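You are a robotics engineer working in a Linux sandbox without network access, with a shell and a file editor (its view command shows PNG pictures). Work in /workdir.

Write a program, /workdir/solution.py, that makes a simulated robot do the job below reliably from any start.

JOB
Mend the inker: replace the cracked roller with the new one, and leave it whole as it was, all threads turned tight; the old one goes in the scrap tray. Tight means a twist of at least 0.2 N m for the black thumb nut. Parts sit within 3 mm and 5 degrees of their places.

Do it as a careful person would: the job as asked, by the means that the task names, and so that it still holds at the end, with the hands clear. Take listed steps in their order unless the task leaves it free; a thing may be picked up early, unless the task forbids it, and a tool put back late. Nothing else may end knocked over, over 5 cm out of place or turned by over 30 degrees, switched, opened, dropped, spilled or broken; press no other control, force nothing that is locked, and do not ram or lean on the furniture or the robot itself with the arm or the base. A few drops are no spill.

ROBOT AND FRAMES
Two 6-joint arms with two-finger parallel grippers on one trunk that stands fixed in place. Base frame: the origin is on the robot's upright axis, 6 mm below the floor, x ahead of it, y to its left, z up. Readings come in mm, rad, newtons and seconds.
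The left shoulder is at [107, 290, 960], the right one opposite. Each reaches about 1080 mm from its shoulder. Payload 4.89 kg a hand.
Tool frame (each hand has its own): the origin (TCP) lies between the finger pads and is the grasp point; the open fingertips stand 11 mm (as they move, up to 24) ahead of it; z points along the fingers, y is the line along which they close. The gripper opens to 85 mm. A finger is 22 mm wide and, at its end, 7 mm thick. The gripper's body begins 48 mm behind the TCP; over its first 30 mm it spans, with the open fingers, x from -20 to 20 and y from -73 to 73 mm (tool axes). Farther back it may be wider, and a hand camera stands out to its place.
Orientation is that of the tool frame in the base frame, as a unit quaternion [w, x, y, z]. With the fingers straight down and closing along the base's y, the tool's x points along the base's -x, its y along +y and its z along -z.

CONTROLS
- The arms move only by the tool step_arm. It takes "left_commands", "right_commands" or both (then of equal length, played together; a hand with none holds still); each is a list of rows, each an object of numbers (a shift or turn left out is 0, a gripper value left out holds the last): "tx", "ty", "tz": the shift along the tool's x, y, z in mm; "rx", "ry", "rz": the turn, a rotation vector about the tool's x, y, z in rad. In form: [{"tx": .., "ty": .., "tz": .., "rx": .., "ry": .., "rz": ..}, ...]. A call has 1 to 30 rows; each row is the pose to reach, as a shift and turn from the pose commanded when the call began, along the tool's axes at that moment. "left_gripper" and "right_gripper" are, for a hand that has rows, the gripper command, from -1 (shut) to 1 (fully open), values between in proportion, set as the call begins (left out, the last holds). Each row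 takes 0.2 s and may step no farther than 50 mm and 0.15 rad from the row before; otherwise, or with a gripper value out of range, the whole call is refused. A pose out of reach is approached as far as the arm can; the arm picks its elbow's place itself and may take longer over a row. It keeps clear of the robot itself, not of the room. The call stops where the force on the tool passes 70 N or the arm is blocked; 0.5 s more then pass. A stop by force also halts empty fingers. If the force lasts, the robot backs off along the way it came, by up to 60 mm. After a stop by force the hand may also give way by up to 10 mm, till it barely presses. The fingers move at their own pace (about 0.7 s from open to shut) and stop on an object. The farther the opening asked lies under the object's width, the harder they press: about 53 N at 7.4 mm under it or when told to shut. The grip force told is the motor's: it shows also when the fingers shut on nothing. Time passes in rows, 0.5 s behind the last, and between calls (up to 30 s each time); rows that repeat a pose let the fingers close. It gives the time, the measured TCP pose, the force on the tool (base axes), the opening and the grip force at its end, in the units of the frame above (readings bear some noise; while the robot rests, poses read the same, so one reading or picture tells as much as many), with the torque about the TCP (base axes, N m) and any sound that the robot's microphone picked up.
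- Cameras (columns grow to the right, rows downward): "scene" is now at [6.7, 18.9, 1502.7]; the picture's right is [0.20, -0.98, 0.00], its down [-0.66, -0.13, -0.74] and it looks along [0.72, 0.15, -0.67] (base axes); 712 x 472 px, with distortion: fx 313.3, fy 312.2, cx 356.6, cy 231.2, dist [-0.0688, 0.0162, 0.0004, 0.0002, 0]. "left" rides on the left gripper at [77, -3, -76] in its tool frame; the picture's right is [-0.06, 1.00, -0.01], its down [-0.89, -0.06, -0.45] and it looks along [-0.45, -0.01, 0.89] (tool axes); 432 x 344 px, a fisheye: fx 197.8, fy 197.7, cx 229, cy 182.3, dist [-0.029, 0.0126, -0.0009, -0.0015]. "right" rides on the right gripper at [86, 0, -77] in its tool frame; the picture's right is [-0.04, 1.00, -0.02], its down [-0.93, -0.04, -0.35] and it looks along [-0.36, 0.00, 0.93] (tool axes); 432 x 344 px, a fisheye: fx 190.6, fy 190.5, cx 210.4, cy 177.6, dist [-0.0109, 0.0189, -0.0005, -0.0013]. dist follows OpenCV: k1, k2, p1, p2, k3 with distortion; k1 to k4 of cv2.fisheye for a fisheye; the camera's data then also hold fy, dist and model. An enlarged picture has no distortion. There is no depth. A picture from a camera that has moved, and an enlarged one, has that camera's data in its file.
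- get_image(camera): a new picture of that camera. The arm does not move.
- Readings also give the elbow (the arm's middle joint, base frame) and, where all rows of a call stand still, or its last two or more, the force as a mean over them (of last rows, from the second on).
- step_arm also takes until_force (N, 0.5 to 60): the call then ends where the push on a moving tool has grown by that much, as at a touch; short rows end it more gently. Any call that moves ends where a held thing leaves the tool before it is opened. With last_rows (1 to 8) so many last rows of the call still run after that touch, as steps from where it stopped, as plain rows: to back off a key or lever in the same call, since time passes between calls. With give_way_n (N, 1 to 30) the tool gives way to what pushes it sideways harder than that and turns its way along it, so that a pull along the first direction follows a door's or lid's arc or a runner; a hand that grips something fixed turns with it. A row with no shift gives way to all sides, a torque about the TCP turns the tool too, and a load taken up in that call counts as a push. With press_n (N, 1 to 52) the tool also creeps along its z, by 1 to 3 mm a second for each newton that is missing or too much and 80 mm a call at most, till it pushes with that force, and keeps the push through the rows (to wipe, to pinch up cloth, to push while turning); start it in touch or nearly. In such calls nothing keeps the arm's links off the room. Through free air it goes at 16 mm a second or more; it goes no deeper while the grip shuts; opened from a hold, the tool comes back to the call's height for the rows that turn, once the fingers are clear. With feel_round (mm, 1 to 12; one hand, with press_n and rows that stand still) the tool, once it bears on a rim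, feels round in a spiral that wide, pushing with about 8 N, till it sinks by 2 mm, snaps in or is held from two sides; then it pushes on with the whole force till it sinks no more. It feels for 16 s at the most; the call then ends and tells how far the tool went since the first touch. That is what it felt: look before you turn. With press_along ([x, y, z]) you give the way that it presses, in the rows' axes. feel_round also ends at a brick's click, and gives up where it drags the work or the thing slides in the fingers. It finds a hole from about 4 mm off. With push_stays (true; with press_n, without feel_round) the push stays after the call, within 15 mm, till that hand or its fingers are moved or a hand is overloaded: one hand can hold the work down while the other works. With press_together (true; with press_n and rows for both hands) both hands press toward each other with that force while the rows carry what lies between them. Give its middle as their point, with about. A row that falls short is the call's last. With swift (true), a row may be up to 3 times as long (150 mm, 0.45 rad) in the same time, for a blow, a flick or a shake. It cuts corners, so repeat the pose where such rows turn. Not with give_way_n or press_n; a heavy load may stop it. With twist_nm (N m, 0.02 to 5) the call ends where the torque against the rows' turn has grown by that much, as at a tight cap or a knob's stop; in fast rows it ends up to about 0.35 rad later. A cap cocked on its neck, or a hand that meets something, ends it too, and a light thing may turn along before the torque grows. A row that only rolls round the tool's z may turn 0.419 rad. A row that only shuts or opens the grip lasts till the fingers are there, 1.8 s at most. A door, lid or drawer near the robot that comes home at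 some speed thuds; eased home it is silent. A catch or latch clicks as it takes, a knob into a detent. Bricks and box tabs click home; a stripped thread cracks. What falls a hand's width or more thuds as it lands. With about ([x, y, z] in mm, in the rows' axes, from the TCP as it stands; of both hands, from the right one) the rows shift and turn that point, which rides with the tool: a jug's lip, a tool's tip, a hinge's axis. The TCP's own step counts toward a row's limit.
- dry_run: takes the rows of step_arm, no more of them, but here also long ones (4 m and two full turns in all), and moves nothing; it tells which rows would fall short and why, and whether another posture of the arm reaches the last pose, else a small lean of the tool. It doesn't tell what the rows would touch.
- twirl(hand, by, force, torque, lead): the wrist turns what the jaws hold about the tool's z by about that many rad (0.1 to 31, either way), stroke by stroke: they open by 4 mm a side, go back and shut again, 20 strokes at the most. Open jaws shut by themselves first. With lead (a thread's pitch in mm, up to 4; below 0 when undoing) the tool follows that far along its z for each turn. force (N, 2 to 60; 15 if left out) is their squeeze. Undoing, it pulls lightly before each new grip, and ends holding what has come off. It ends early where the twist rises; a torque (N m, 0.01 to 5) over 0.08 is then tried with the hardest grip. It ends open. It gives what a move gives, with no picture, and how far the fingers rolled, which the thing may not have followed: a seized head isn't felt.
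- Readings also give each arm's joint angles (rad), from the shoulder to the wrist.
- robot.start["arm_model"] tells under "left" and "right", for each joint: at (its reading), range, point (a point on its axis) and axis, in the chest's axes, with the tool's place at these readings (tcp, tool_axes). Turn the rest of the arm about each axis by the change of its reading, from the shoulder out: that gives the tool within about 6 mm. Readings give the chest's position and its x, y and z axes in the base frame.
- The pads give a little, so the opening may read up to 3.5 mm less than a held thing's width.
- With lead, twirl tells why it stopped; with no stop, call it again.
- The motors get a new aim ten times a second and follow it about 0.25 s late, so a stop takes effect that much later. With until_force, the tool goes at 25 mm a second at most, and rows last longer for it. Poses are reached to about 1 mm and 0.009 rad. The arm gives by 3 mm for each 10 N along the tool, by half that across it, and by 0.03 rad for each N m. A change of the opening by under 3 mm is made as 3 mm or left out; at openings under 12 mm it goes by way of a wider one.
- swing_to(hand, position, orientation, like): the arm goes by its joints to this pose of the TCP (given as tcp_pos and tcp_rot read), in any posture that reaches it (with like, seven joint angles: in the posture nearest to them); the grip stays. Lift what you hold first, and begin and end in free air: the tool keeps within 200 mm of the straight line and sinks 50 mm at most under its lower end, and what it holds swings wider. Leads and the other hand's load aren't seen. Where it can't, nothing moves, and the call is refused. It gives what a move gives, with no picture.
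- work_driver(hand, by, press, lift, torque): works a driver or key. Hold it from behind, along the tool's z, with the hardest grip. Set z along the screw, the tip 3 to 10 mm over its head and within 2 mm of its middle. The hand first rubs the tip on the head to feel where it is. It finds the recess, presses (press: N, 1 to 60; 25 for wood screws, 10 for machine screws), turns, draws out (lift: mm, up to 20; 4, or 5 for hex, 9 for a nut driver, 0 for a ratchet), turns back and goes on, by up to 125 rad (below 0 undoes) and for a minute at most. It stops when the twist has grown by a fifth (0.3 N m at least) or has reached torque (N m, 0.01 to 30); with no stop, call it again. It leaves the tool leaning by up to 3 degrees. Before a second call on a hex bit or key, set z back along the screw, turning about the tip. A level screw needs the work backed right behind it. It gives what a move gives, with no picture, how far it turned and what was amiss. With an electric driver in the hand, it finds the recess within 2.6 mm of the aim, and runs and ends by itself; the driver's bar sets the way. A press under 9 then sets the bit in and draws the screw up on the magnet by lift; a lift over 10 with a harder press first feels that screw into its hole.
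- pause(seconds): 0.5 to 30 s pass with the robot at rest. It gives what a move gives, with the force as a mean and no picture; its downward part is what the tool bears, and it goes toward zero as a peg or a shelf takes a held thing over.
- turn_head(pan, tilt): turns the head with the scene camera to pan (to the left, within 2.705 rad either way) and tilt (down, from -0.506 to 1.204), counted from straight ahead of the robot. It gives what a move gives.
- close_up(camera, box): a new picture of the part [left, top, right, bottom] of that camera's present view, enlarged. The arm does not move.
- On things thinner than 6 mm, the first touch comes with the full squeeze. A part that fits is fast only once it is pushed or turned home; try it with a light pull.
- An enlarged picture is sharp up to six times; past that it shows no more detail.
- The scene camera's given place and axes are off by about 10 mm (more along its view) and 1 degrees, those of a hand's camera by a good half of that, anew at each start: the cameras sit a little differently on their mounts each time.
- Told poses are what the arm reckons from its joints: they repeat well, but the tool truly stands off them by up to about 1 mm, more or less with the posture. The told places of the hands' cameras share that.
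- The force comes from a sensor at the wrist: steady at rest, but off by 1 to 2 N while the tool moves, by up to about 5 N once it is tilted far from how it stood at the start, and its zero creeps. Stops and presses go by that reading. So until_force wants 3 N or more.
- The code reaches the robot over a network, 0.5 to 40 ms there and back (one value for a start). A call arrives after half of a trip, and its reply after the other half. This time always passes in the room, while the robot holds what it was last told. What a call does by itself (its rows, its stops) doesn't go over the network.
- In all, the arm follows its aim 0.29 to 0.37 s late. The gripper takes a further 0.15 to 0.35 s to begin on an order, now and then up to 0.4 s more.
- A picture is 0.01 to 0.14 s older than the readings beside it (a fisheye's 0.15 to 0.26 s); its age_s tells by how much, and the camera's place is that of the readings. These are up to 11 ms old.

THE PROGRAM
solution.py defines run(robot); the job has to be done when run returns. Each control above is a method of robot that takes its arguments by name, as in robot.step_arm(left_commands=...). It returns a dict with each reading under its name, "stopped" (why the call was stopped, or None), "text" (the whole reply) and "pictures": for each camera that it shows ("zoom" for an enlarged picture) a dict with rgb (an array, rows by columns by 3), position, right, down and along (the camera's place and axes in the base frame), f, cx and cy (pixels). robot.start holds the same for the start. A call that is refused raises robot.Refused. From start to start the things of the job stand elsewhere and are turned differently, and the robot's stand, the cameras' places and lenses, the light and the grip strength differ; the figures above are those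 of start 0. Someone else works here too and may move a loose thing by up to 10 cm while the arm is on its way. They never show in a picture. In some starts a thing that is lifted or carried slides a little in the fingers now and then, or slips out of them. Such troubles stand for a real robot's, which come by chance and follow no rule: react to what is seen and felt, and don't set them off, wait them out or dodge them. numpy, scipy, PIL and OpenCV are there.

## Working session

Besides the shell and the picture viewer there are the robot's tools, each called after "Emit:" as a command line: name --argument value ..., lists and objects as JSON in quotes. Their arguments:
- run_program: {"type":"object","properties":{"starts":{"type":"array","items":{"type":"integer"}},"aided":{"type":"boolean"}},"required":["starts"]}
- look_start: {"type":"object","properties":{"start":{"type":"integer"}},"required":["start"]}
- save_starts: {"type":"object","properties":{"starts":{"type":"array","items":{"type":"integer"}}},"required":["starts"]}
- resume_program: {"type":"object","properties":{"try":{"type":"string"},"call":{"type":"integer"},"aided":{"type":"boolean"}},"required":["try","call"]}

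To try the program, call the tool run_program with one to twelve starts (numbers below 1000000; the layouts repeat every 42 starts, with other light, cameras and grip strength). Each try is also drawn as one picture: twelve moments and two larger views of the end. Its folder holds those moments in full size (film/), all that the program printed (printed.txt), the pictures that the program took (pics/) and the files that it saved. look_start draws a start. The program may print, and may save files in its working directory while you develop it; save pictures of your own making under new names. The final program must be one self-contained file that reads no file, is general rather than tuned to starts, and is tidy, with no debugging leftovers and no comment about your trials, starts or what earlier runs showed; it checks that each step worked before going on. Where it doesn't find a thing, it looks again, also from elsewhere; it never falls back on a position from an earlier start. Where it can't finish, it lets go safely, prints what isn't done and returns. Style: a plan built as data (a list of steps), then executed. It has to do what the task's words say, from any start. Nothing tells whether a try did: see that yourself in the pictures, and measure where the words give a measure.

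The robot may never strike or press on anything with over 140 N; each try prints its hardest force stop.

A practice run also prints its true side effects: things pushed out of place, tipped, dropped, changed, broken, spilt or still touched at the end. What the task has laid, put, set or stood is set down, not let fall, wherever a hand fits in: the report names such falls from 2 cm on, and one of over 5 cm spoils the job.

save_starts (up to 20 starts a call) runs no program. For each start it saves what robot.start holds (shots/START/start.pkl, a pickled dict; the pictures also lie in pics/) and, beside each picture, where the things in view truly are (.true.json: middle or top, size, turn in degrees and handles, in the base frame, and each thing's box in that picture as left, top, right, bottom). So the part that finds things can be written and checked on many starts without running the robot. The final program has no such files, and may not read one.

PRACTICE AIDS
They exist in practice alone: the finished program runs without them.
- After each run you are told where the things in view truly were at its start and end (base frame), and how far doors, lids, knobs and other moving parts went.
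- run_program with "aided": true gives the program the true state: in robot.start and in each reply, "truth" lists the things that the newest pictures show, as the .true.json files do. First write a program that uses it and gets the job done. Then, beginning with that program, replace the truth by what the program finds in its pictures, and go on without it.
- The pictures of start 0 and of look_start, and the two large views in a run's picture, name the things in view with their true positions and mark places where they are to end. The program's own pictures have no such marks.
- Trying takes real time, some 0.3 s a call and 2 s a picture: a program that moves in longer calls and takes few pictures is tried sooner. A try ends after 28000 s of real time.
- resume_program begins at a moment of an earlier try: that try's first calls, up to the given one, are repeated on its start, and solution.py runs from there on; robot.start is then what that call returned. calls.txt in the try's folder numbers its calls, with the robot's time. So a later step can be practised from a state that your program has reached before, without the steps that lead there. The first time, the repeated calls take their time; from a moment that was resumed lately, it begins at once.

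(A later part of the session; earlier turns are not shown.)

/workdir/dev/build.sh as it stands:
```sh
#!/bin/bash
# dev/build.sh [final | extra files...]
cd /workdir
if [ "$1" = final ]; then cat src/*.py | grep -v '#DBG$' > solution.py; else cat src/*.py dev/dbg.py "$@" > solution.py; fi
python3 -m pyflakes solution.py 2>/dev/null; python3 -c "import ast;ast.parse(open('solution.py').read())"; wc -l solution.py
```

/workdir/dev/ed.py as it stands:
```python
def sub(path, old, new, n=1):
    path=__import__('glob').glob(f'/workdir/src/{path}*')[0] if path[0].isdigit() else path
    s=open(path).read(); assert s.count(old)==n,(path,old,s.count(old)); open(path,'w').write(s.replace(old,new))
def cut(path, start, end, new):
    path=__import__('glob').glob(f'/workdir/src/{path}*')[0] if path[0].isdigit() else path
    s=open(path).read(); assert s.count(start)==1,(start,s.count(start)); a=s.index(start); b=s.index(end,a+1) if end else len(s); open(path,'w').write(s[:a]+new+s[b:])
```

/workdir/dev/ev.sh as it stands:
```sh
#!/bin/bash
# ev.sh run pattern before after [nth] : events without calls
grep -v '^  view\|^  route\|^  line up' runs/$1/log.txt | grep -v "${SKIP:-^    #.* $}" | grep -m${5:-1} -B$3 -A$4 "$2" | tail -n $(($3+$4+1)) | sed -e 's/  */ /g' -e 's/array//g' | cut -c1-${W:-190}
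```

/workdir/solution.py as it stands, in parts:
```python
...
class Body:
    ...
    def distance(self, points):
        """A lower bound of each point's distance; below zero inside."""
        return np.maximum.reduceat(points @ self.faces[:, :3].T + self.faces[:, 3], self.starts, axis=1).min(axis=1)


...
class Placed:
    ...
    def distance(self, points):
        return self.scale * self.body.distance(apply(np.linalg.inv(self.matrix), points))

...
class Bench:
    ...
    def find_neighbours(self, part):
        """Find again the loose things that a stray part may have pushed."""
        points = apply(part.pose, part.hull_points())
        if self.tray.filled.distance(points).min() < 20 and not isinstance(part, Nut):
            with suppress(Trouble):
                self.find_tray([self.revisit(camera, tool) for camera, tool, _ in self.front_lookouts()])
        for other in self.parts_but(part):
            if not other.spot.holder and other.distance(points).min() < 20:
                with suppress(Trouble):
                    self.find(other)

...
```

Emit:
run_program --starts '[193,194,195,196,197,198,199,200,201,203]' --aided true

```text
start 193: the program ran to its end; ended at 559 s after 258 calls; force stops 0; side effects: none; picture: runs/033_start193/film.png
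truly, at the start (base frame, mm): cream rider roller middle [810.0, -17.0, 892.0], turned -76.0 degrees; copper roller middle [810.0, -17.0, 859.0], turned -76.0 degrees; new roller middle [868.0, -311.0, 778.0], turned -76.0 degrees; aluminium bridge middle [810.0, -17.0, 912.0], turned -76.0 degrees; black thumb nut middle [788.0, 74.0, 930.0], turned -76.0 degrees; black thumb nut middle [832.0, -107.0, 930.0], turned -76.0 degrees; cracked roller middle [810.0, -17.0, 818.0], turned -76.0 degrees; scrap tray inside top [787.0, 297.0, 745.0], turned -63.0 degrees
truly, at the end (base frame, mm): cream rider roller middle [716.0, -346.0, 778.0], turned -77.0 degrees; copper roller middle [791.0, -328.0, 778.0], turned -76.0 degrees; new roller middle [868.0, -311.0, 778.0], turned -76.0 degrees; aluminium bridge middle [633.0, -58.0, 752.0], turned -77.0 degrees; black thumb nut middle [710.0, 145.0, 749.0], turned 153.0 degrees; black thumb nut middle [789.0, -191.0, 749.0], turned 152.0 degrees; cracked roller middle [787.0, 296.0, 768.0], turned -62.0 degrees; scrap tray inside top [787.0, 297.0, 745.0], turned -63.0 degrees
Mishap: TEST DROP of cracked roller.
The inker is mended.

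start 194: the program ran to its end; ended at 569 s after 254 calls; force stops 0; side effects: none; picture: runs/033_start194/film.png
truly, at the start (base frame, mm): cream rider roller middle [778.0, -261.0, 889.0], turned -102.0 degrees; copper roller middle [778.0, -261.0, 856.0], turned -102.0 degrees; new roller middle [706.0, -552.0, 776.0], turned -102.0 degrees; aluminium bridge middle [778.0, -261.0, 909.0], turned -102.0 degrees; black thumb nut middle [797.0, -171.0, 927.0], turned -102.0 degrees; black thumb nut middle [759.0, -351.0, 927.0], turned -102.0 degrees; cracked roller middle [778.0, -261.0, 816.0], turned -102.0 degrees; scrap tray inside top [857.0, 32.0, 743.0], turned -106.0 degrees; leather ink dabber middle [632.0, -166.0, 789.0], turned 155.0 degrees
truly, at the end (base frame, mm): cream rider roller middle [550.0, -521.0, 776.0], turned -102.0 degrees; copper roller middle [629.0, -537.0, 776.0], turned -102.0 degrees; new roller middle [706.0, -552.0, 776.0], turned -102.0 degrees; aluminium bridge middle [654.0, 11.0, 750.0], turned -102.0 degrees; black thumb nut middle [731.0, 9.0, 747.0], turned -160.0 degrees; black thumb nut middle [682.0, -411.0, 747.0], turned -148.0 degrees; cracked roller middle [859.0, 31.0, 766.0], turned -102.0 degrees; scrap tray inside top [857.0, 32.0, 743.0], turned -106.0 degrees
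Mishap: TEST DROP of cracked roller.
The inker is mended.

start 195: the program ran to its end; ended at 510 s after 238 calls; force stops 0; side effects: none; picture: runs/033_start195/film.png
truly, at the start (base frame, mm): cream rider roller middle [828.0, -24.0, 881.0], turned -77.0 degrees; copper roller middle [828.0, -24.0, 848.0], turned -77.0 degrees; new roller middle [887.0, -319.0, 768.0], turned -77.0 degrees; aluminium bridge middle [828.0, -24.0, 900.0], turned -77.0 degrees; black thumb nut middle [807.0, 65.0, 918.0], turned -77.0 degrees; black thumb nut middle [849.0, -114.0, 918.0], turned -77.0 degrees; cracked roller middle [828.0, -24.0, 808.0], turned -77.0 degrees; scrap tray inside top [802.0, 260.0, 736.0], turned -77.0 degrees
truly, at the end (base frame, mm): cream rider roller middle [735.0, -353.0, 768.0], turned -77.0 degrees; copper roller middle [808.0, -336.0, 768.0], turned -77.0 degrees; new roller middle [887.0, -319.0, 768.0], turned -77.0 degrees; aluminium bridge middle [652.0, -63.0, 742.0], turned -77.0 degrees; black thumb nut middle [728.0, 137.0, 739.0], turned 92.0 degrees; black thumb nut middle [807.0, -196.0, 739.0], turned 156.0 degrees; cracked roller middle [801.0, 259.0, 758.0], turned -77.0 degrees; scrap tray inside top [802.0, 260.0, 736.0], turned -77.0 degrees
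Mishap: TEST SHIFT of the believed tray by [-24.36  40.67].
The inker is mended.

start 196: the program ran to its end; ended at 575 s after 262 calls; force stops 0; side effects: none; picture: runs/033_start196/film.png
truly, at the start (base frame, mm): cream rider roller middle [820.0, -6.0, 883.0], turned -81.0 degrees; copper roller middle [820.0, -6.0, 853.0], turned -81.0 degrees; new roller middle [850.0, -305.0, 779.0], turned -81.0 degrees; aluminium bridge middle [820.0, -6.0, 901.0], turned -81.0 degrees; black thumb nut middle [807.0, 78.0, 918.0], turned -81.0 degrees; black thumb nut middle [833.0, -90.0, 918.0], turned -81.0 degrees; cracked roller middle [820.0, -6.0, 815.0], turned -81.0 degrees; scrap tray inside top [825.0, 291.0, 749.0], turned -91.0 degrees; tall can with yellow ink middle [582.0, 387.0, 821.0], turned 171.0 degrees
truly, at the end (base frame, mm): cream rider roller middle [707.0, -327.0, 779.0], turned -81.0 degrees; copper roller middle [779.0, -317.0, 779.0], turned -81.0 degrees; new roller middle [850.0, -305.0, 779.0], turned -81.0 degrees; aluminium bridge middle [639.0, -19.0, 754.0], turned -81.0 degrees; black thumb nut middle [663.0, -167.0, 752.0], turned -118.0 degrees; black thumb nut middle [785.0, -178.0, 752.0], turned -136.0 degrees; cracked roller middle [825.0, 287.0, 769.0], turned -91.0 degrees; scrap tray inside top [825.0, 288.0, 749.0], turned -91.0 degrees
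Mishap: TEST DROP of cracked roller.
The inker is mended.

start 197: the program ran to its end; ended at 526 s after 245 calls; force stops 0; side effects: none; picture: runs/033_start197/film.png
truly, at the start (base frame, mm): cream rider roller middle [793.0, -11.0, 895.0], turned -97.0 degrees; copper roller middle [793.0, -11.0, 861.0], turned -97.0 degrees; new roller middle [746.0, -307.0, 777.0], turned -97.0 degrees; aluminium bridge middle [793.0, -11.0, 915.0], turned -97.0 degrees; black thumb nut middle [805.0, 85.0, 934.0], turned -97.0 degrees; black thumb nut middle [781.0, -106.0, 934.0], turned -97.0 degrees; cracked roller middle [793.0, -11.0, 818.0], turned -97.0 degrees; scrap tray inside top [878.0, 277.0, 742.0], turned -81.0 degrees
truly, at the end (base frame, mm): cream rider roller middle [587.0, -289.0, 777.0], turned -97.0 degrees; copper roller middle [667.0, -296.0, 777.0], turned -97.0 degrees; new roller middle [746.0, -307.0, 777.0], turned -97.0 degrees; aluminium bridge middle [616.0, 27.0, 750.0], turned -97.0 degrees; black thumb nut middle [758.0, 190.0, 747.0], turned -110.0 degrees; black thumb nut middle [597.0, -139.0, 747.0], turned 133.0 degrees; cracked roller middle [879.0, 277.0, 766.0], turned -81.0 degrees; scrap tray inside top [878.0, 277.0, 742.0], turned -81.0 degrees
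Mishap: TEST SHIFT of the believed tray by [-37.81  40.94].
The inker is mended.

start 198: the program ran to its end; ended at 944 s after 414 calls; force stops 0; side effects: none; picture: runs/033_start198/film.png
truly, at the start (base frame, mm): cream rider roller middle [802.0, -47.0, 898.0], turned -86.0 degrees; copper roller middle [802.0, -47.0, 865.0], turned -86.0 degrees; new roller middle [812.0, -347.0, 784.0], turned -86.0 degrees; aluminium bridge middle [802.0, -47.0, 918.0], turned -86.0 degrees; black thumb nut middle [796.0, 45.0, 936.0], turned -86.0 degrees; black thumb nut middle [808.0, -139.0, 936.0], turned -86.0 degrees; cracked roller middle [802.0, -47.0, 824.0], turned -86.0 degrees; scrap tray inside top [803.0, 262.0, 752.0], turned -80.0 degrees; leather ink dabber middle [701.0, -200.0, 797.0], turned -143.0 degrees
truly, at the end (base frame, mm): cream rider roller middle [654.0, -356.0, 784.0], turned -86.0 degrees; copper roller middle [733.0, -350.0, 784.0], turned -86.0 degrees; new roller middle [812.0, -347.0, 784.0], turned -86.0 degrees; aluminium bridge middle [623.0, -58.0, 758.0], turned -87.0 degrees; black thumb nut middle [677.0, 275.0, 755.0], turned 134.0 degrees; black thumb nut middle [672.0, 81.0, 755.0], turned 79.0 degrees; cracked roller middle [808.0, 266.0, 774.0], turned -81.0 degrees; scrap tray inside top [804.0, 262.0, 752.0], turned -80.0 degrees
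Mishap: TEST DROP of cracked roller.
The inker is mended.

start 199: the program ran to its end; ended at 630 s after 294 calls; force stops 0; side effects: none; picture: runs/033_start199/film.png
truly, at the start (base frame, mm): cream rider roller middle [856.0, 158.0, 897.0], turned -84.0 degrees; copper roller middle [855.0, 158.0, 864.0], turned -84.0 degrees; new roller middle [872.0, -142.0, 784.0], turned -84.0 degrees; aluminium bridge middle [856.0, 158.0, 917.0], turned -84.0 degrees; black thumb nut middle [847.0, 249.0, 935.0], turned -84.0 degrees; black thumb nut middle [865.0, 67.0, 935.0], turned -84.0 degrees; cracked roller middle [855.0, 158.0, 824.0], turned -84.0 degrees; scrap tray inside top [860.0, 485.0, 752.0], turned -67.0 degrees
truly, at the end (base frame, mm): cream rider roller middle [719.0, -157.0, 784.0], turned -84.0 degrees; copper roller middle [798.0, -150.0, 784.0], turned -84.0 degrees; new roller middle [872.0, -142.0, 784.0], turned -84.0 degrees; aluminium bridge middle [677.0, 140.0, 758.0], turned -84.0 degrees; black thumb nut middle [777.0, 324.0, 755.0], turned 122.0 degrees; black thumb nut middle [812.0, -11.0, 755.0], turned 85.0 degrees; cracked roller middle [859.0, 487.0, 774.0], turned -67.0 degrees; scrap tray inside top [860.0, 486.0, 752.0], turned -67.0 degrees
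Mishap: TEST DROP of cracked roller.
The inker is mended.

start 200: the program ran to its end; ended at 519 s after 239 calls; force stops 0; side effects: none; picture: runs/033_start200/film.png
truly, at the start (base frame, mm): cream rider roller middle [800.0, 29.0, 882.0], turned -89.0 degrees; copper roller middle [800.0, 29.0, 849.0], turned -89.0 degrees; new roller middle [791.0, -271.0, 769.0], turned -89.0 degrees; aluminium bridge middle [800.0, 29.0, 902.0], turned -89.0 degrees; black thumb nut middle [799.0, 121.0, 920.0], turned -89.0 degrees; black thumb nut middle [801.0, -62.0, 920.0], turned -89.0 degrees; cracked roller middle [800.0, 29.0, 809.0], turned -89.0 degrees; scrap tray inside top [850.0, 329.0, 737.0], turned -97.0 degrees
truly, at the end (base frame, mm): cream rider roller middle [638.0, -274.0, 769.0], turned -89.0 degrees; copper roller middle [715.0, -271.0, 769.0], turned -89.0 degrees; new roller middle [791.0, -271.0, 769.0], turned -89.0 degrees; aluminium bridge middle [620.0, 27.0, 743.0], turned -89.0 degrees; black thumb nut middle [723.0, 209.0, 740.0], turned -95.0 degrees; black thumb nut middle [743.0, -135.0, 740.0], turned -174.0 degrees; cracked roller middle [851.0, 330.0, 759.0], turned -97.0 degrees; scrap tray inside top [850.0, 329.0, 737.0], turned -97.0 degrees; steel pile corner middle [676.0, -529.0, 868.0], turned 170.0 degrees
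Mishap: TEST SHIFT of the believed tray by [-28.99  46.96].
The inker is mended.

start 201: the program ran to its end; ended at 908 s after 375 calls; force stops 0; side effects: none; picture: runs/033_start201/film.png
truly, at the start (base frame, mm): cream rider roller middle [799.0, 86.0, 877.0], turned -85.0 degrees; copper roller middle [799.0, 86.0, 846.0], turned -85.0 degrees; new roller middle [819.0, -214.0, 767.0], turned -85.0 degrees; aluminium bridge middle [799.0, 86.0, 897.0], turned -85.0 degrees; black thumb nut middle [791.0, 175.0, 914.0], turned -85.0 degrees; black thumb nut middle [808.0, -4.0, 914.0], turned -85.0 degrees; cracked roller middle [799.0, 86.0, 806.0], turned -85.0 degrees; scrap tray inside top [819.0, 368.0, 736.0], turned -87.0 degrees
truly, at the end (base frame, mm): cream rider roller middle [666.0, -229.0, 767.0], turned -85.0 degrees; copper roller middle [738.0, -221.0, 767.0], turned -85.0 degrees; new roller middle [819.0, -214.0, 767.0], turned -85.0 degrees; aluminium bridge middle [621.0, 69.0, 742.0], turned -85.0 degrees; black thumb nut middle [680.0, 231.0, 739.0], turned -51.0 degrees; black thumb nut middle [753.0, -85.0, 739.0], turned -140.0 degrees; cracked roller middle [821.0, 369.0, 758.0], turned -84.0 degrees; scrap tray inside top [832.0, 369.0, 736.0], turned -85.0 degrees
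Mishap: the left arm stopped in row 25 (left hand): the held thing left the tool; the commanded pose is now the measured one.
Mishap: the left arm stopped in row 27 (left hand): the held thing left the tool; the commanded pose is now the measured one.
Mishap: the left arm stopped in row 21 (left hand): the held thing left the tool; the commanded pose is now the measured one.
Mishap: the copper roller is not to be found.
Mishap: TEST DROP of cracked roller.
The inker is mended.

start 203: the program ran to its end; ended at 568 s after 254 calls; force stops 0; side effects: none; picture: runs/033_start203/film.png
truly, at the start (base frame, mm): cream rider roller middle [848.0, -60.0, 896.0], turned -90.0 degrees; copper roller middle [848.0, -60.0, 861.0], turned -90.0 degrees; new roller middle [843.0, -360.0, 777.0], turned -90.0 degrees; aluminium bridge middle [848.0, -60.0, 916.0], turned -90.0 degrees; black thumb nut middle [848.0, 37.0, 935.0], turned -90.0 degrees; black thumb nut middle [849.0, -157.0, 935.0], turned -90.0 degrees; cracked roller middle [848.0, -60.0, 818.0], turned -90.0 degrees; scrap tray inside top [878.0, 214.0, 742.0], turned -93.0 degrees; vacuum flask middle [656.0, 143.0, 871.0], turned -66.0 degrees
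truly, at the end (base frame, mm): cream rider roller middle [680.0, -363.0, 777.0], turned -90.0 degrees; copper roller middle [926.0, -359.0, 777.0], turned -89.0 degrees; new roller middle [843.0, -360.0, 777.0], turned -90.0 degrees; aluminium bridge middle [670.0, -46.0, 749.0], turned -90.0 degrees; black thumb nut middle [772.0, 345.0, 746.0], turned -114.0 degrees; black thumb nut middle [672.0, -212.0, 746.0], turned 111.0 degrees; cracked roller middle [882.0, 213.0, 766.0], turned -93.0 degrees; scrap tray inside top [878.0, 214.0, 742.0], turned -93.0 degrees
Mishap: TEST SHIFT of the believed tray by [-26.39  51.19].
The inker is mended.
```

```bash
cd /workdir && sync; python3 dev/drops.py | grep 033_ | cut -c1-130; W=230 dev/ev.sh 033_start201 "MISHAP.*not to be found" 34 22 | grep -v weigh; grep -E "tray" runs/033_start201/log.txt | cut -c1-170;  grep -h "tray red" runs/033_start{195,197,200,203}/log.txt | cut -c1-170
```

```text
bridge aside NAT  033_start201 [-111.   -1.   70.] [-113.   -0.   16.] yaw 2.0 tilt 0
copper roller aside NAT  033_start201 [ -89. -299.   95.] LOST
cracked roller tray test 033_start193 [ 51. 309.  84.] [ 52. 309.  28.] yaw 28.0 tilt 39
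cracked roller tray test 033_start194 [ 17. 301.  83.] [ 17. 301.  27.] yaw -16.0 tilt 23
cracked roller tray test 033_start196 [ 50. 292.  90.] [ 43. 287.  25.] yaw -2.0 tilt 29
cracked roller tray test 033_start198 [-11. 310.  84.] [ -9. 310.  29.] yaw 8.0 tilt 31
cracked roller tray test 033_start199 [ 14. 312.  84.] [ 12. 315.  28.] yaw 22.0 tilt 18
cracked roller tray test 033_start201 [-18. 258.  84.] [-116.  247.   22.] yaw 7.0 tilt 3
cream roller aside NAT  033_start201 [-115.  -27.   95.] [-106.  -13.   14.] yaw 5.0 tilt 53
 found cream roller 0.73 [695.28 63.01 745.1 ] [-0.46 -0.02 4.73] 0.0 0.0 truth [695.0, 63.0, 746.0] yaw 5.0 tilt 53
 choice 0.6 ('left', ([-0. , 0. , 12.71, -0. , -0. , -1.57]), ([0., 0., 0.]))
 choice 0.6 ('left', ([-0. , 0. , 12.71, -0. , -0. , -1.57]), ([0., 0., 0.]))
 confirm cream roller 0.68 [ 0.09 0.25 0.25 -0.14 0. 0.34] [695.35 63.27 745.35] truth [695.0, 63.0, 746.0] yaw 5.0 tilt 53
 in hand cream roller 0.82 [-0.06 -0.35 -0.02 0.18 -0. 0.02] [ 664.05 -227.93 796.1 ] truth [664.0, -228.0, 796.0] yaw 5.0 tilt 48
 holder 0.74 [ 0.15 -0.43 0.42 0. 0. 0.03]
 lowered True [ 0.89 -0.62 0.58]
 confirm cream roller 0.78 [ 1.95 -0.19 0.76 -0.36 0. -0.17] [ 665.83 -228.51 767.48] truth [666.0, -229.0, 767.0] yaw 5.0 tilt 56
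STEP 4 copper roller aside calls 220 wall 498 cpu 44
 choice 0.96 ('left', ([-0. , 1.13, 9.21, -0.1 , -0.1 , -1.57]), ([ 0., -8., 0.]))
 confirm copper roller 0.74 [ 0.66 -0.85 -0.3 -0.25 0. 0.16] [800.15 84.65 844.96] truth [800.0, 86.0, 845.0] yaw 5.0 tilt 6
MISHAP 229 the left arm stopped in row 21 (left hand): the held thing left the tool; the commanded pose is now the measured one
 examine [ 739. -221.19 750.82] 0.58 [ 777.63 -219.07 765.6 ] [-2.97 -0.19 4.01]
 patches scene [(([ 760., -147.]), 150.0)] truth [741.0, -207.0, 772.0] yaw 7.0 tilt 15
 patches left [] truth [741.0, -207.0, 772.0] yaw 7.0 tilt 15
 patches left [(([649., 114.]), 600.0)] truth [741.0, -207.0, 772.0] yaw 7.0 tilt 15
 examine [648.65 114.32 734.82] 0.03 [625.16 98.7 752.84] [-2.89 -0.19 5.65]
 patches right [(([ 745., -142.]), 625.0)] truth [741.0, -207.0, 772.0] yaw 7.0 tilt 15
 examine [ 744.77 -141.85 734.82] 0.55 [ 738.65 -204.16 758.46] [-0.21 -0.03 8.31]
 patches right [(([654., 52.]), 350.0), (([791., -16.]), 150.0), (([647., 137.]), 150.0)] truth [741.0, -207.0, 772.0] yaw 7.0 tilt 15
 examine [620.72 69.09 734.82] 0.04 [629.23 47.37 751.86] [1.98 0.13 5.09]
 examine [723.2 259.06 734.82] 0.08 [779.59 322.87 752.14] [ 1.96 0.26 12.9 ]
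 examine [753. -85.17 734.82] 0.15 [ 813.56 -139.26 749.44] [-0.03 -0.05 91.43]
 examine [ 889.74 -207.53 750.82] 0.51 [ 823.97 -213.35 769.44] [-1.12 -0.2 10.86]
 examine [799.41 85.44 896. ] 0.24 [799.93 80.49 845.99] [22.21 0.85 5.99]
MISHAP 293 the copper roller is not to be found
 examine [ 739. -221.19 750.82] 0.65 [ 740.71 -205.88 771.15] [11.39 0.65 6.52]
 found copper roller 0.67 [ 740.61 -206.72 771.11] [13.08 0.72 6.72] 0.0 0.0 truth [741.0, -207.0, 772.0] yaw 7.0 tilt 15
 choice 1.13 ('left', ([-0. , 2.5 , 10.02, -0.19, -0.19, -1.56]), ([ 0., -12., 0.]))
 choice 1.19 ('left', ([-0. , 2.71, 10.1 , -0.21, -0.21, -1.56]), ([ 0., -12., 0.]))
 confirm copper roller 0.74 [-0.08 0.38 0.72 -0.07 0. -0.15] [ 740.5 -206.52 771.89] truth [741.0, -207.0, 772.0] yaw 7.0 tilt 15
 in hand copper roller 0.73 [ 0.24 -0.49 0.11 -0.05 0. -0.02] [ 738.8 -221.05 796.43] truth [739.0, -221.0, 797.0] yaw 5.0 tilt 14
 holder 0.7 [ 0.31 -0.49 0.67 0. 0. 0.12]
 lowered True [-0.56 0.25 0.87]
 confirm copper roller 0.78 [-1.36 0.4 0.51 -0.37 -0. -0.19] [ 737.97 -221.47 767.47] truth [738.0, -221.0, 767.0] yaw 5.0 tilt 11
STEP 5 cracked roller tray calls 317 wall 705 cpu 72
 choice 1.95 ('left', ([-0. , 0. , 11. , -0. , -0. , -1.57]), ([ 0., -36., 0.]))
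 confirm cracked roller 0.76 [ 0.5 -0.66 -0.45 -0.11 -0. 0.01] [799.97 84.82 805.21] truth [800.0, 86.0, 806.0] yaw 5.0 tilt 5
DROP cracked roller [-17.68 258.27 83.57]
MISHAP 328 TEST DROP of cracked roller
 patches scene [(([781., 362.]), 9525.0), (([658., 308.]), 10875.0), (([906., 388.]), 10200.0)] truth [661.0, 321.0, 754.0] yaw 7.0 tilt 3
 examine [781.37 361.55 734.82] 0.25 [803.75 391.56 756.74] [-0.32 -0.04 4.49]
tray [821.2  368.6  730.82] 5.228358691709373 [115. 210.]
STEP 5 cracked roller tray calls 317 wall 705 cpu 72
  tray red 0.97 6657 [821.2  368.6  730.82] truth [838.0, 370.0, 736.0] yaw 5.0 tilt None
  tray red 0.3 6919 [779.99 300.8  731.26] truth [802.0, 260.0, 736.0] yaw 13.0 tilt None
  tray red 1.0 5729 [801.92 259.56 731.26] truth [802.0, 260.0, 736.0] yaw 13.0 tilt None
  tray red 0.05 8531 [839.76 318.22 738.03] truth [878.0, 277.0, 742.0] yaw 9.0 tilt None
  tray red 1.0 8199 [877.57 277.1  738.03] truth [878.0, 277.0, 742.0] yaw 9.0 tilt None
  tray red 0.02 6320 [822.15 376.95 732.33] truth [850.0, 329.0, 737.0] yaw -7.0 tilt None
  tray red 1.0 5314 [850.91 330.84 732.33] truth [850.0, 329.0, 737.0] yaw -7.0 tilt None
  tray red 0.59 3281 [852.66 265.32 737.6 ] truth [878.0, 214.0, 742.0] yaw -3.0 tilt None
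  tray red 1.0 2889 [878.55 213.48 737.6 ] truth [878.0, 214.0, 742.0] yaw -3.0 tilt None
```

```bash
cd /workdir && cat > /tmp/e.py <<'EOF'
exec(open('/workdir/dev/ed.py').read())
sub('60','''self.tray.filled.distance(points).min() < 20 and''','''self.tray.filled.distance(points).min() < 100 and''')
EOF
python3 /tmp/e.py; dev/build.sh final; mkdir -p src_bak34; cp src/*.py src_bak34/
sync; awk 'length>120' solution.py; grep -n -i -E 'debug|DBG|truth|open\(|pickle|Spy|_CALLS|trial|earlier run' solution.py; grep -n '#' solution.py | grep -v -- '-----' | cut -c1-170; sed -n 30,112p solution.py
```

```text
2090 solution.py
177:# The inker's parts at their nominal size; one scale for all of them is measured at each start.
178:# Their x points away from the robot, their y along the rollers and their z up.
739:            # Right behind the job's things no camera sees the table.
833:# A place for a part: its pose there, the thing that holds it, how far it has to rise to come free,
834:# and what speaks against that place.
836:LANE = -132.0  # where parts are carried along the inker's front
933:        self.sure = 0.45 if self.scrap else 0.6  # worn grey rubber shows faint edges
940:    handy = (-175, 0)  # there it also stops a dropped roller
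978:        self.thread = 0.0  # the angle for which it is known to run on its stud
988:        return 0.46 if self.lie else 0.55  # black on black, the hub shows faint edges
1019:WORK_HEIGHT = 740.0  # only where the first search begins; the cameras measure the table
1020:LOW = 150.0  # below this height over the table, a hand may meet a small thing that the cameras missed
1021:LEVELS = np.array([0, 75, 95, 120, 150, 180, 215, 235, 255, 275, 300, 340, 380])  # heights for crossing the table
1040:    # Pictures
1077:    # The first survey
1275:    # Looking at the parts
1323:    # Finding a part that was moved or dropped
1450:    # Places for the parts
1512:        if isinstance(part, Nut):  # it leaves the inker's front to the bridge, and it may roll
1521:        # Where the fingers reach below the part, they come to rest before it does.
1524:    # Room to move
1553:        pace = 14 if part else 40  # a part that slips out runs on at the hand's speed
1649:# How a part goes from where it is to a spot: the tool's pose is the part's pose @ spin @ grasp.
1766:FIRM_TWIST, LEAST_TWIST = 0.36, 0.26  # N m: what is aimed at, and what will do where the pads slip
1778:        retakes = 3 if place == "tray" else 0  # what fell into the tray is laid down properly, if a hand gets at it
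1965:    # The thumb nuts
2062:# Each step takes a part to a place: aside (rack or table), the scrap tray or its seat in the inker.


# ---------------------------------------------------------------- poses (4 x 4, mm)

def shift(x=0.0, y=0.0, z=0.0):
    pose = np.eye(4)
    pose[:3, 3] = x, y, z
    return pose


def turn(x=0.0, y=0.0, z=0.0):
    pose = np.eye(4)
    pose[:3, :3] = cv2.Rodrigues(np.array([x, y, z], float))[0]
    return pose


def inverse(pose):
    back = np.eye(4)
    back[:3, :3] = pose[:3, :3].T
    back[:3, 3] = -pose[:3, :3].T @ pose[:3, 3]
    return back


def apply(pose, points):
    return np.asarray(points, float) @ pose[:3, :3].T + pose[:3, 3]


def rotvec(pose):
    return Rotation.from_matrix(pose[:3, :3]).as_rotvec()


def nudge(step):
    """A shift and a turn as a pose."""
    return shift(*step[:3]) @ turn(*step[3:6])


def motion(pose):
    """A pose as a shift and a turn."""
    return np.r_[pose[:3, 3], rotvec(pose)]


def placed(pose, point):
    """The same orientation at another point."""
    return shift(*(np.asarray(point) - pose[:3, 3])) @ pose


def raised(pose, height):
    return shift(z=height) @ pose


def at_height(pose, z):
    return raised(pose, z - pose[2, 3])


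def between(a, b, share):
    swung = a @ turn(*share * rotvec(inverse(a) @ b))
    return placed(swung, a[:3, 3] + share * (b[:3, 3] - a[:3, 3]))


def gap(a, b):
    """Distance and angle between two poses."""
    return np.linalg.norm(a[:3, 3] - b[:3, 3]), np.linalg.norm(rotvec(inverse(a) @ b))


def close(a, b, distance, angle):
    return bool(np.all(np.less(gap(a, b), (distance, angle))))


def heading(pose):
    """Turn of a thing about the upright, read from its y axis."""
    return np.arctan2(-pose[0, 1], pose[1, 1])


def levelled(pose):
    return shift(*pose[:3, 3]) @ turn(z=heading(pose))


def unit(vectors):
    return vectors / np.maximum(np.linalg.norm(vectors, axis=-1, keepdims=True), 1e-9)


DOWN = turn(y=np.pi)
```

Emit:
run_program --starts '[210,211,212,213,232,233,234,235,236,237,238,239]'

```text
start 210: the program ran to its end; ended at 1406 s after 586 calls; force stops 0; side effects: iu rider on the floor; iu bridge on the floor; picture: runs/034_start210/film.png
truly, at the start (base frame, mm): cream rider roller middle [770.0, 194.0, 885.0], turned -78.0 degrees; copper roller middle [770.0, 194.0, 855.0], turned -78.0 degrees; new roller middle [819.0, -101.0, 780.0], turned -79.0 degrees; aluminium bridge middle [770.0, 194.0, 903.0], turned -78.0 degrees; black thumb nut middle [753.0, 278.0, 920.0], turned -78.0 degrees; black thumb nut middle [788.0, 111.0, 920.0], turned -78.0 degrees; cracked roller middle [770.0, 194.0, 817.0], turned -78.0 degrees; scrap tray inside top [738.0, 490.0, 750.0], turned -60.0 degrees; spray bottle middle [719.0, -349.0, 881.0], turned -36.0 degrees
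truly, at the end (base frame, mm): 
Mishap: the left arm stopped in row 11 (left hand): the held thing left the tool; the commanded pose is now the measured one.
Mishap: the cream roller is not to be found.
Mishap: the cream roller is not to be found.
Mishap: the cream roller is not to be found.
Mishap: the cream roller is not to be found.
Mishap: the cream roller is not to be found.
Mishap: the cream roller is not to be found.
Mishap: the cream roller is not to be found.
Stopped: the cream roller could not be moved. Not done: cream roller to aside; copper roller to aside; cracked roller to tray; new roller to inker; copper roller to inker; cream roller to inker; bridge to inker; left nut to inker; right nut to inker

start 211: the program ran to its end; ended at 939 s after 446 calls; force stops 0; side effects: none; picture: runs/034_start211/film.png
truly, at the start (base frame, mm): cream rider roller middle [813.0, -71.0, 875.0], turned -89.0 degrees; copper roller middle [813.0, -71.0, 844.0], turned -89.0 degrees; new roller middle [806.0, -371.0, 769.0], turned -89.0 degrees; aluminium bridge middle [813.0, -71.0, 894.0], turned -89.0 degrees; black thumb nut middle [812.0, 16.0, 911.0], turned -89.0 degrees; black thumb nut middle [815.0, -157.0, 911.0], turned -89.0 degrees; cracked roller middle [813.0, -71.0, 806.0], turned -89.0 degrees; scrap tray inside top [835.0, 228.0, 738.0], turned -108.0 degrees
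truly, at the end (base frame, mm): cream rider roller middle [813.0, -71.0, 875.0], turned -89.0 degrees; copper roller middle [814.0, -71.0, 844.0], turned -89.0 degrees; new roller middle [814.0, -70.0, 806.0], turned -89.0 degrees; aluminium bridge middle [813.0, -71.0, 894.0], turned -89.0 degrees; black thumb nut middle [812.0, 16.0, 911.0], turned -27.0 degrees; black thumb nut middle [815.0, -157.0, 911.0], turned 3.0 degrees; cracked roller middle [837.0, 230.0, 759.0], turned -108.0 degrees; scrap tray inside top [836.0, 228.0, 738.0], turned -108.0 degrees
The inker is mended.

start 212: the program ran to its end; ended at 1183 s after 560 calls; force stops 0; side effects: none; picture: runs/034_start212/film.png
truly, at the start (base frame, mm): cream rider roller middle [810.0, -36.0, 896.0], turned -96.0 degrees; copper roller middle [810.0, -36.0, 862.0], turned -96.0 degrees; new roller middle [765.0, -333.0, 779.0], turned -96.0 degrees; aluminium bridge middle [810.0, -36.0, 916.0], turned -96.0 degrees; black thumb nut middle [821.0, 58.0, 935.0], turned -96.0 degrees; black thumb nut middle [800.0, -131.0, 935.0], turned -96.0 degrees; cracked roller middle [810.0, -36.0, 820.0], turned -96.0 degrees; scrap tray inside top [899.0, 244.0, 745.0], turned -106.0 degrees
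truly, at the end (base frame, mm): cream rider roller middle [809.0, -36.0, 895.0], turned -96.0 degrees; copper roller middle [811.0, -36.0, 862.0], turned -96.0 degrees; new roller middle [809.0, -36.0, 820.0], turned -96.0 degrees; aluminium bridge middle [810.0, -37.0, 916.0], turned -96.0 degrees; black thumb nut middle [821.0, 58.0, 935.0], turned -20.0 degrees; black thumb nut middle [800.0, -131.0, 935.0], turned -113.0 degrees; cracked roller middle [904.0, 244.0, 769.0], turned -106.0 degrees; scrap tray inside top [899.0, 244.0, 745.0], turned -106.0 degrees
Mishap: the right arm stopped in row 7 (right hand): the held thing left the tool; the commanded pose is now the measured one.
Mishap: the right arm stopped in row 22 (right hand): the held thing left the tool; the commanded pose is now the measured one.
The inker is mended.

start 213: the program ran to its end; ended at 981 s after 473 calls; force stops 0; side effects: none; picture: runs/034_start213/film.png
truly, at the start (base frame, mm): cream rider roller middle [777.0, -109.0, 881.0], turned -101.0 degrees; copper roller middle [777.0, -109.0, 851.0], turned -101.0 degrees; new roller middle [702.0, -400.0, 777.0], turned -101.0 degrees; aluminium bridge middle [777.0, -109.0, 899.0], turned -101.0 degrees; black thumb nut middle [793.0, -26.0, 916.0], turned -101.0 degrees; black thumb nut middle [760.0, -192.0, 916.0], turned -101.0 degrees; cracked roller middle [777.0, -109.0, 813.0], turned -101.0 degrees; scrap tray inside top [877.0, 193.0, 747.0], turned -119.0 degrees
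truly, at the end (base frame, mm): cream rider roller middle [776.0, -109.0, 881.0], turned -101.0 degrees; copper roller middle [777.0, -109.0, 851.0], turned -102.0 degrees; new roller middle [777.0, -110.0, 813.0], turned -102.0 degrees; aluminium bridge middle [777.0, -109.0, 899.0], turned -101.0 degrees; black thumb nut middle [793.0, -26.0, 916.0], turned -17.0 degrees; black thumb nut middle [760.0, -192.0, 916.0], turned 34.0 degrees; cracked roller middle [880.0, 194.0, 768.0], turned -119.0 degrees; scrap tray inside top [878.0, 193.0, 747.0], turned -119.0 degrees
The inker is mended.

start 232: the program ran to its end; ended at 921 s after 450 calls; force stops 0; side effects: none; picture: runs/034_start232/film.png
truly, at the start (base frame, mm): cream rider roller middle [774.0, 236.0, 874.0], turned -76.0 degrees; copper roller middle [774.0, 236.0, 843.0], turned -76.0 degrees; new roller middle [829.0, -59.0, 768.0], turned -76.0 degrees; aluminium bridge middle [774.0, 236.0, 893.0], turned -76.0 degrees; black thumb nut middle [753.0, 320.0, 910.0], turned -76.0 degrees; black thumb nut middle [795.0, 152.0, 910.0], turned -76.0 degrees; cracked roller middle [774.0, 236.0, 805.0], turned -76.0 degrees; scrap tray inside top [725.0, 539.0, 738.0], turned -94.0 degrees; scrap tray middle [725.0, 539.0, 755.0], turned -94.0 degrees
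truly, at the end (base frame, mm): cream rider roller middle [773.0, 235.0, 874.0], turned -76.0 degrees; copper roller middle [775.0, 235.0, 843.0], turned -76.0 degrees; new roller middle [773.0, 236.0, 805.0], turned -76.0 degrees; aluminium bridge middle [774.0, 236.0, 893.0], turned -76.0 degrees; black thumb nut middle [753.0, 320.0, 910.0], turned 15.0 degrees; black thumb nut middle [795.0, 152.0, 910.0], turned 71.0 degrees; cracked roller middle [725.0, 542.0, 759.0], turned -95.0 degrees; scrap tray inside top [725.0, 539.0, 738.0], turned -94.0 degrees
The inker is mended.

start 233: the program ran to its end; ended at 971 s after 471 calls; force stops 0; side effects: none; picture: runs/034_start233/film.png
truly, at the start (base frame, mm): cream rider roller middle [799.0, 131.0, 895.0], turned -83.0 degrees; copper roller middle [799.0, 131.0, 861.0], turned -83.0 degrees; new roller middle [823.0, -168.0, 777.0], turned -83.0 degrees; aluminium bridge middle [799.0, 131.0, 915.0], turned -83.0 degrees; black thumb nut middle [788.0, 227.0, 934.0], turned -83.0 degrees; black thumb nut middle [810.0, 36.0, 934.0], turned -83.0 degrees; cracked roller middle [799.0, 131.0, 818.0], turned -83.0 degrees; scrap tray inside top [823.0, 425.0, 743.0], turned -100.0 degrees
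truly, at the end (base frame, mm): cream rider roller middle [799.0, 131.0, 894.0], turned -83.0 degrees; copper roller middle [800.0, 131.0, 860.0], turned -83.0 degrees; new roller middle [798.0, 132.0, 818.0], turned -83.0 degrees; aluminium bridge middle [798.0, 132.0, 915.0], turned -83.0 degrees; black thumb nut middle [788.0, 227.0, 934.0], turned -174.0 degrees; black thumb nut middle [810.0, 36.0, 934.0], turned -170.0 degrees; cracked roller middle [825.0, 423.0, 766.0], turned -100.0 degrees; scrap tray inside top [823.0, 425.0, 743.0], turned -100.0 degrees
The inker is mended.

start 234: the program ran to its end; ended at 903 s after 420 calls; force stops 0; side effects: none; picture: runs/034_start234/film.png
truly, at the start (base frame, mm): cream rider roller middle [794.0, -23.0, 893.0], turned -85.0 degrees; copper roller middle [794.0, -23.0, 859.0], turned -85.0 degrees; new roller middle [808.0, -323.0, 778.0], turned -85.0 degrees; aluminium bridge middle [794.0, -23.0, 913.0], turned -85.0 degrees; black thumb nut middle [786.0, 70.0, 931.0], turned -85.0 degrees; black thumb nut middle [802.0, -116.0, 931.0], turned -85.0 degrees; cracked roller middle [794.0, -23.0, 818.0], turned -85.0 degrees; scrap tray inside top [786.0, 267.0, 745.0], turned -101.0 degrees
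truly, at the end (base frame, mm): cream rider roller middle [795.0, -24.0, 892.0], turned -85.0 degrees; copper roller middle [795.0, -23.0, 859.0], turned -85.0 degrees; new roller middle [793.0, -22.0, 818.0], turned -85.0 degrees; aluminium bridge middle [795.0, -23.0, 913.0], turned -85.0 degrees; black thumb nut middle [786.0, 70.0, 931.0], turned 150.0 degrees; black thumb nut middle [802.0, -116.0, 931.0], turned 168.0 degrees; cracked roller middle [787.0, 267.0, 768.0], turned -100.0 degrees; scrap tray inside top [786.0, 267.0, 745.0], turned -101.0 degrees; spray powder carton middle [699.0, -557.0, 841.0], turned -74.0 degrees
The inker is mended.

start 235: the program ran to its end; ended at 1534 s after 619 calls; force stops 0; side effects: none; picture: runs/034_start235/film.png
truly, at the start (base frame, mm): cream rider roller middle [810.0, -17.0, 892.0], turned -76.0 degrees; copper roller middle [810.0, -17.0, 859.0], turned -76.0 degrees; new roller middle [868.0, -311.0, 778.0], turned -76.0 degrees; aluminium bridge middle [810.0, -17.0, 912.0], turned -76.0 degrees; black thumb nut middle [788.0, 74.0, 930.0], turned -76.0 degrees; black thumb nut middle [832.0, -107.0, 930.0], turned -76.0 degrees; cracked roller middle [810.0, -17.0, 818.0], turned -76.0 degrees; scrap tray inside top [787.0, 297.0, 745.0], turned -63.0 degrees
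truly, at the end (base frame, mm): cream rider roller middle [719.0, -348.0, 778.0], turned -76.0 degrees; copper roller middle [796.0, -329.0, 778.0], turned -77.0 degrees; new roller middle [868.0, -311.0, 778.0], turned -76.0 degrees; aluminium bridge middle [634.0, -42.0, 752.0], turned -77.0 degrees; black thumb nut middle [710.0, 144.0, 749.0], turned 153.0 degrees; black thumb nut middle [671.0, -203.0, 749.0], turned -176.0 degrees; cracked roller middle [770.0, -60.0, 794.0], turned -5.0 degrees; scrap tray inside top [787.0, 297.0, 745.0], turned -63.0 degrees
Mishap: the left arm stopped in row 15 (left hand): the held thing left the tool; the commanded pose is now the measured one.
Mishap: the cracked roller is not to be found.
Mishap: the cracked roller is not to be found.
Mishap: the cracked roller is not to be found.
Mishap: the cracked roller is not to be found.
Mishap: the cracked roller is not to be found.
Mishap: the cracked roller is not to be found.
Mishap: the cracked roller is not to be found.
Stopped: the cracked roller could not be moved. Not done: cracked roller to tray; new roller to inker; copper roller to inker; cream roller to inker; bridge to inker; left nut to inker; right nut to inker

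start 236: the program ran to its end; ended at 881 s after 425 calls; force stops 0; side effects: none; picture: runs/034_start236/film.png
truly, at the start (base frame, mm): cream rider roller middle [778.0, -261.0, 889.0], turned -102.0 degrees; copper roller middle [778.0, -261.0, 856.0], turned -102.0 degrees; new roller middle [706.0, -552.0, 776.0], turned -102.0 degrees; aluminium bridge middle [778.0, -261.0, 909.0], turned -102.0 degrees; black thumb nut middle [797.0, -171.0, 927.0], turned -102.0 degrees; black thumb nut middle [759.0, -351.0, 927.0], turned -102.0 degrees; cracked roller middle [778.0, -261.0, 816.0], turned -102.0 degrees; scrap tray inside top [857.0, 32.0, 743.0], turned -106.0 degrees
truly, at the end (base frame, mm): cream rider roller middle [777.0, -260.0, 889.0], turned -102.0 degrees; copper roller middle [779.0, -261.0, 856.0], turned -102.0 degrees; new roller middle [777.0, -260.0, 815.0], turned -102.0 degrees; aluminium bridge middle [778.0, -261.0, 909.0], turned -102.0 degrees; black thumb nut middle [797.0, -171.0, 927.0], turned 179.0 degrees; black thumb nut middle [759.0, -351.0, 927.0], turned -179.0 degrees; cracked roller middle [860.0, 33.0, 766.0], turned -106.0 degrees; scrap tray inside top [857.0, 32.0, 743.0], turned -106.0 degrees
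The inker is mended.

start 237: the program ran to its end; ended at 962 s after 448 calls; force stops 0; side effects: none; picture: runs/034_start237/film.png
truly, at the start (base frame, mm): cream rider roller middle [828.0, -25.0, 881.0], turned -77.0 degrees; copper roller middle [828.0, -25.0, 848.0], turned -77.0 degrees; new roller middle [887.0, -319.0, 768.0], turned -77.0 degrees; aluminium bridge middle [828.0, -25.0, 900.0], turned -77.0 degrees; black thumb nut middle [807.0, 65.0, 918.0], turned -77.0 degrees; black thumb nut middle [849.0, -114.0, 918.0], turned -77.0 degrees; cracked roller middle [828.0, -25.0, 808.0], turned -77.0 degrees; scrap tray inside top [802.0, 260.0, 736.0], turned -77.0 degrees
truly, at the end (base frame, mm): cream rider roller middle [828.0, -25.0, 880.0], turned -77.0 degrees; copper roller middle [827.0, -25.0, 848.0], turned -77.0 degrees; new roller middle [828.0, -24.0, 808.0], turned -77.0 degrees; aluminium bridge middle [828.0, -24.0, 900.0], turned -77.0 degrees; black thumb nut middle [807.0, 65.0, 918.0], turned 42.0 degrees; black thumb nut middle [849.0, -114.0, 918.0], turned 144.0 degrees; cracked roller middle [800.0, 260.0, 758.0], turned -77.0 degrees; scrap tray inside top [802.0, 260.0, 736.0], turned -77.0 degrees
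The inker is mended.

start 238: the program ran to its end; ended at 936 s after 447 calls; force stops 0; side effects: none; picture: runs/034_start238/film.png
truly, at the start (base frame, mm): cream rider roller middle [820.0, -6.0, 883.0], turned -81.0 degrees; copper roller middle [820.0, -6.0, 853.0], turned -81.0 degrees; new roller middle [850.0, -305.0, 779.0], turned -81.0 degrees; aluminium bridge middle [820.0, -6.0, 901.0], turned -81.0 degrees; black thumb nut middle [807.0, 78.0, 918.0], turned -81.0 degrees; black thumb nut middle [833.0, -90.0, 918.0], turned -81.0 degrees; cracked roller middle [820.0, -6.0, 815.0], turned -81.0 degrees; scrap tray inside top [825.0, 291.0, 749.0], turned -91.0 degrees
truly, at the end (base frame, mm): cream rider roller middle [820.0, -7.0, 883.0], turned -81.0 degrees; copper roller middle [821.0, -6.0, 853.0], turned -81.0 degrees; new roller middle [819.0, -6.0, 815.0], turned -81.0 degrees; aluminium bridge middle [820.0, -5.0, 901.0], turned -81.0 degrees; black thumb nut middle [807.0, 78.0, 918.0], turned 62.0 degrees; black thumb nut middle [833.0, -90.0, 918.0], turned 142.0 degrees; cracked roller middle [826.0, 290.0, 769.0], turned -92.0 degrees; scrap tray inside top [825.0, 291.0, 749.0], turned -91.0 degrees
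The inker is mended.

start 239: the program ran to its end; ended at 997 s after 488 calls; force stops 0; side effects: none; picture: runs/034_start239/film.png
truly, at the start (base frame, mm): cream rider roller middle [793.0, -11.0, 895.0], turned -97.0 degrees; copper roller middle [793.0, -11.0, 861.0], turned -97.0 degrees; new roller middle [746.0, -307.0, 777.0], turned -97.0 degrees; aluminium bridge middle [793.0, -11.0, 915.0], turned -97.0 degrees; black thumb nut middle [805.0, 85.0, 934.0], turned -97.0 degrees; black thumb nut middle [781.0, -106.0, 934.0], turned -97.0 degrees; cracked roller middle [793.0, -11.0, 818.0], turned -97.0 degrees; scrap tray inside top [878.0, 277.0, 742.0], turned -81.0 degrees; vacuum flask middle [660.0, 244.0, 871.0], turned 141.0 degrees
truly, at the end (base frame, mm): cream rider roller middle [794.0, -10.0, 895.0], turned -97.0 degrees; copper roller middle [794.0, -10.0, 860.0], turned -97.0 degrees; new roller middle [792.0, -10.0, 818.0], turned -97.0 degrees; aluminium bridge middle [793.0, -11.0, 915.0], turned -97.0 degrees; black thumb nut middle [805.0, 85.0, 934.0], turned -57.0 degrees; black thumb nut middle [781.0, -106.0, 934.0], turned -169.0 degrees; cracked roller middle [878.0, 275.0, 766.0], turned -82.0 degrees
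The inker is mended.
```

```bash
cd /workdir && ls && ls runs | tail -15 && wc -l solution.py src/* && diff -r src src_bak34 && echo same
```

```text
dev
pics
runs
shots
solution.py
solution_028.py.txt
src
src_bak13
src_bak19
src_bak22
src_bak23
src_bak24
src_bak25
src_bak27
src_bak28
src_bak31
src_bak34
start0
tab.py
033_start200
033_start201
033_start203
034_start210
034_start211
034_start212
034_start213
034_start232
034_start233
034_start234
034_start235
034_start236
034_start237
034_start238
034_start239
  2090 solution.py
     8 src/00_head.py
   103 src/10_geometry.py
   153 src/20_shapes.py
   140 src/30_arm.py
   428 src/40_vision.py
   186 src/50_parts.py
   652 src/60_bench.py
   458 src/70_job.py
  4218 total
same
```

```bash
cd /workdir && for s in 235 210; do echo == $s; ls runs/034_start$s; cat runs/034_start$s/printed.txt | tail -30; wc -l runs/034_start$s/calls.txt; done
```

```text
== 235
calls.txt
film
film.png
pics
printed.txt
solution.py
Mishap: the left arm stopped in row 15 (left hand): the held thing left the tool; the commanded pose is now the measured one.
Mishap: the cracked roller is not to be found.
Mishap: the cracked roller is not to be found.
Mishap: the cracked roller is not to be found.
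Mishap: the cracked roller is not to be found.
Mishap: the cracked roller is not to be found.
Mishap: the cracked roller is not to be found.
Mishap: the cracked roller is not to be found.
Stopped: the cracked roller could not be moved. Not done: cracked roller to tray; new roller to inker; copper roller to inker; cream roller to inker; bridge to inker; left nut to inker; right nut to inker
619 runs/034_start235/calls.txt
== 210
calls.txt
film
film.png
pics
printed.txt
solution.py
Mishap: the left arm stopped in row 11 (left hand): the held thing left the tool; the commanded pose is now the measured one.
Mishap: the cream roller is not to be found.
Mishap: the cream roller is not to be found.
Mishap: the cream roller is not to be found.
Mishap: the cream roller is not to be found.
Mishap: the cream roller is not to be found.
Mishap: the cream roller is not to be found.
Mishap: the cream roller is not to be found.
Stopped: the cream roller could not be moved. Not done: cream roller to aside; copper roller to aside; cracked roller to tray; new roller to inker; copper roller to inker; cream roller to inker; bridge to inker; left nut to inker; right nut to inker
586 runs/034_start210/calls.txt
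```

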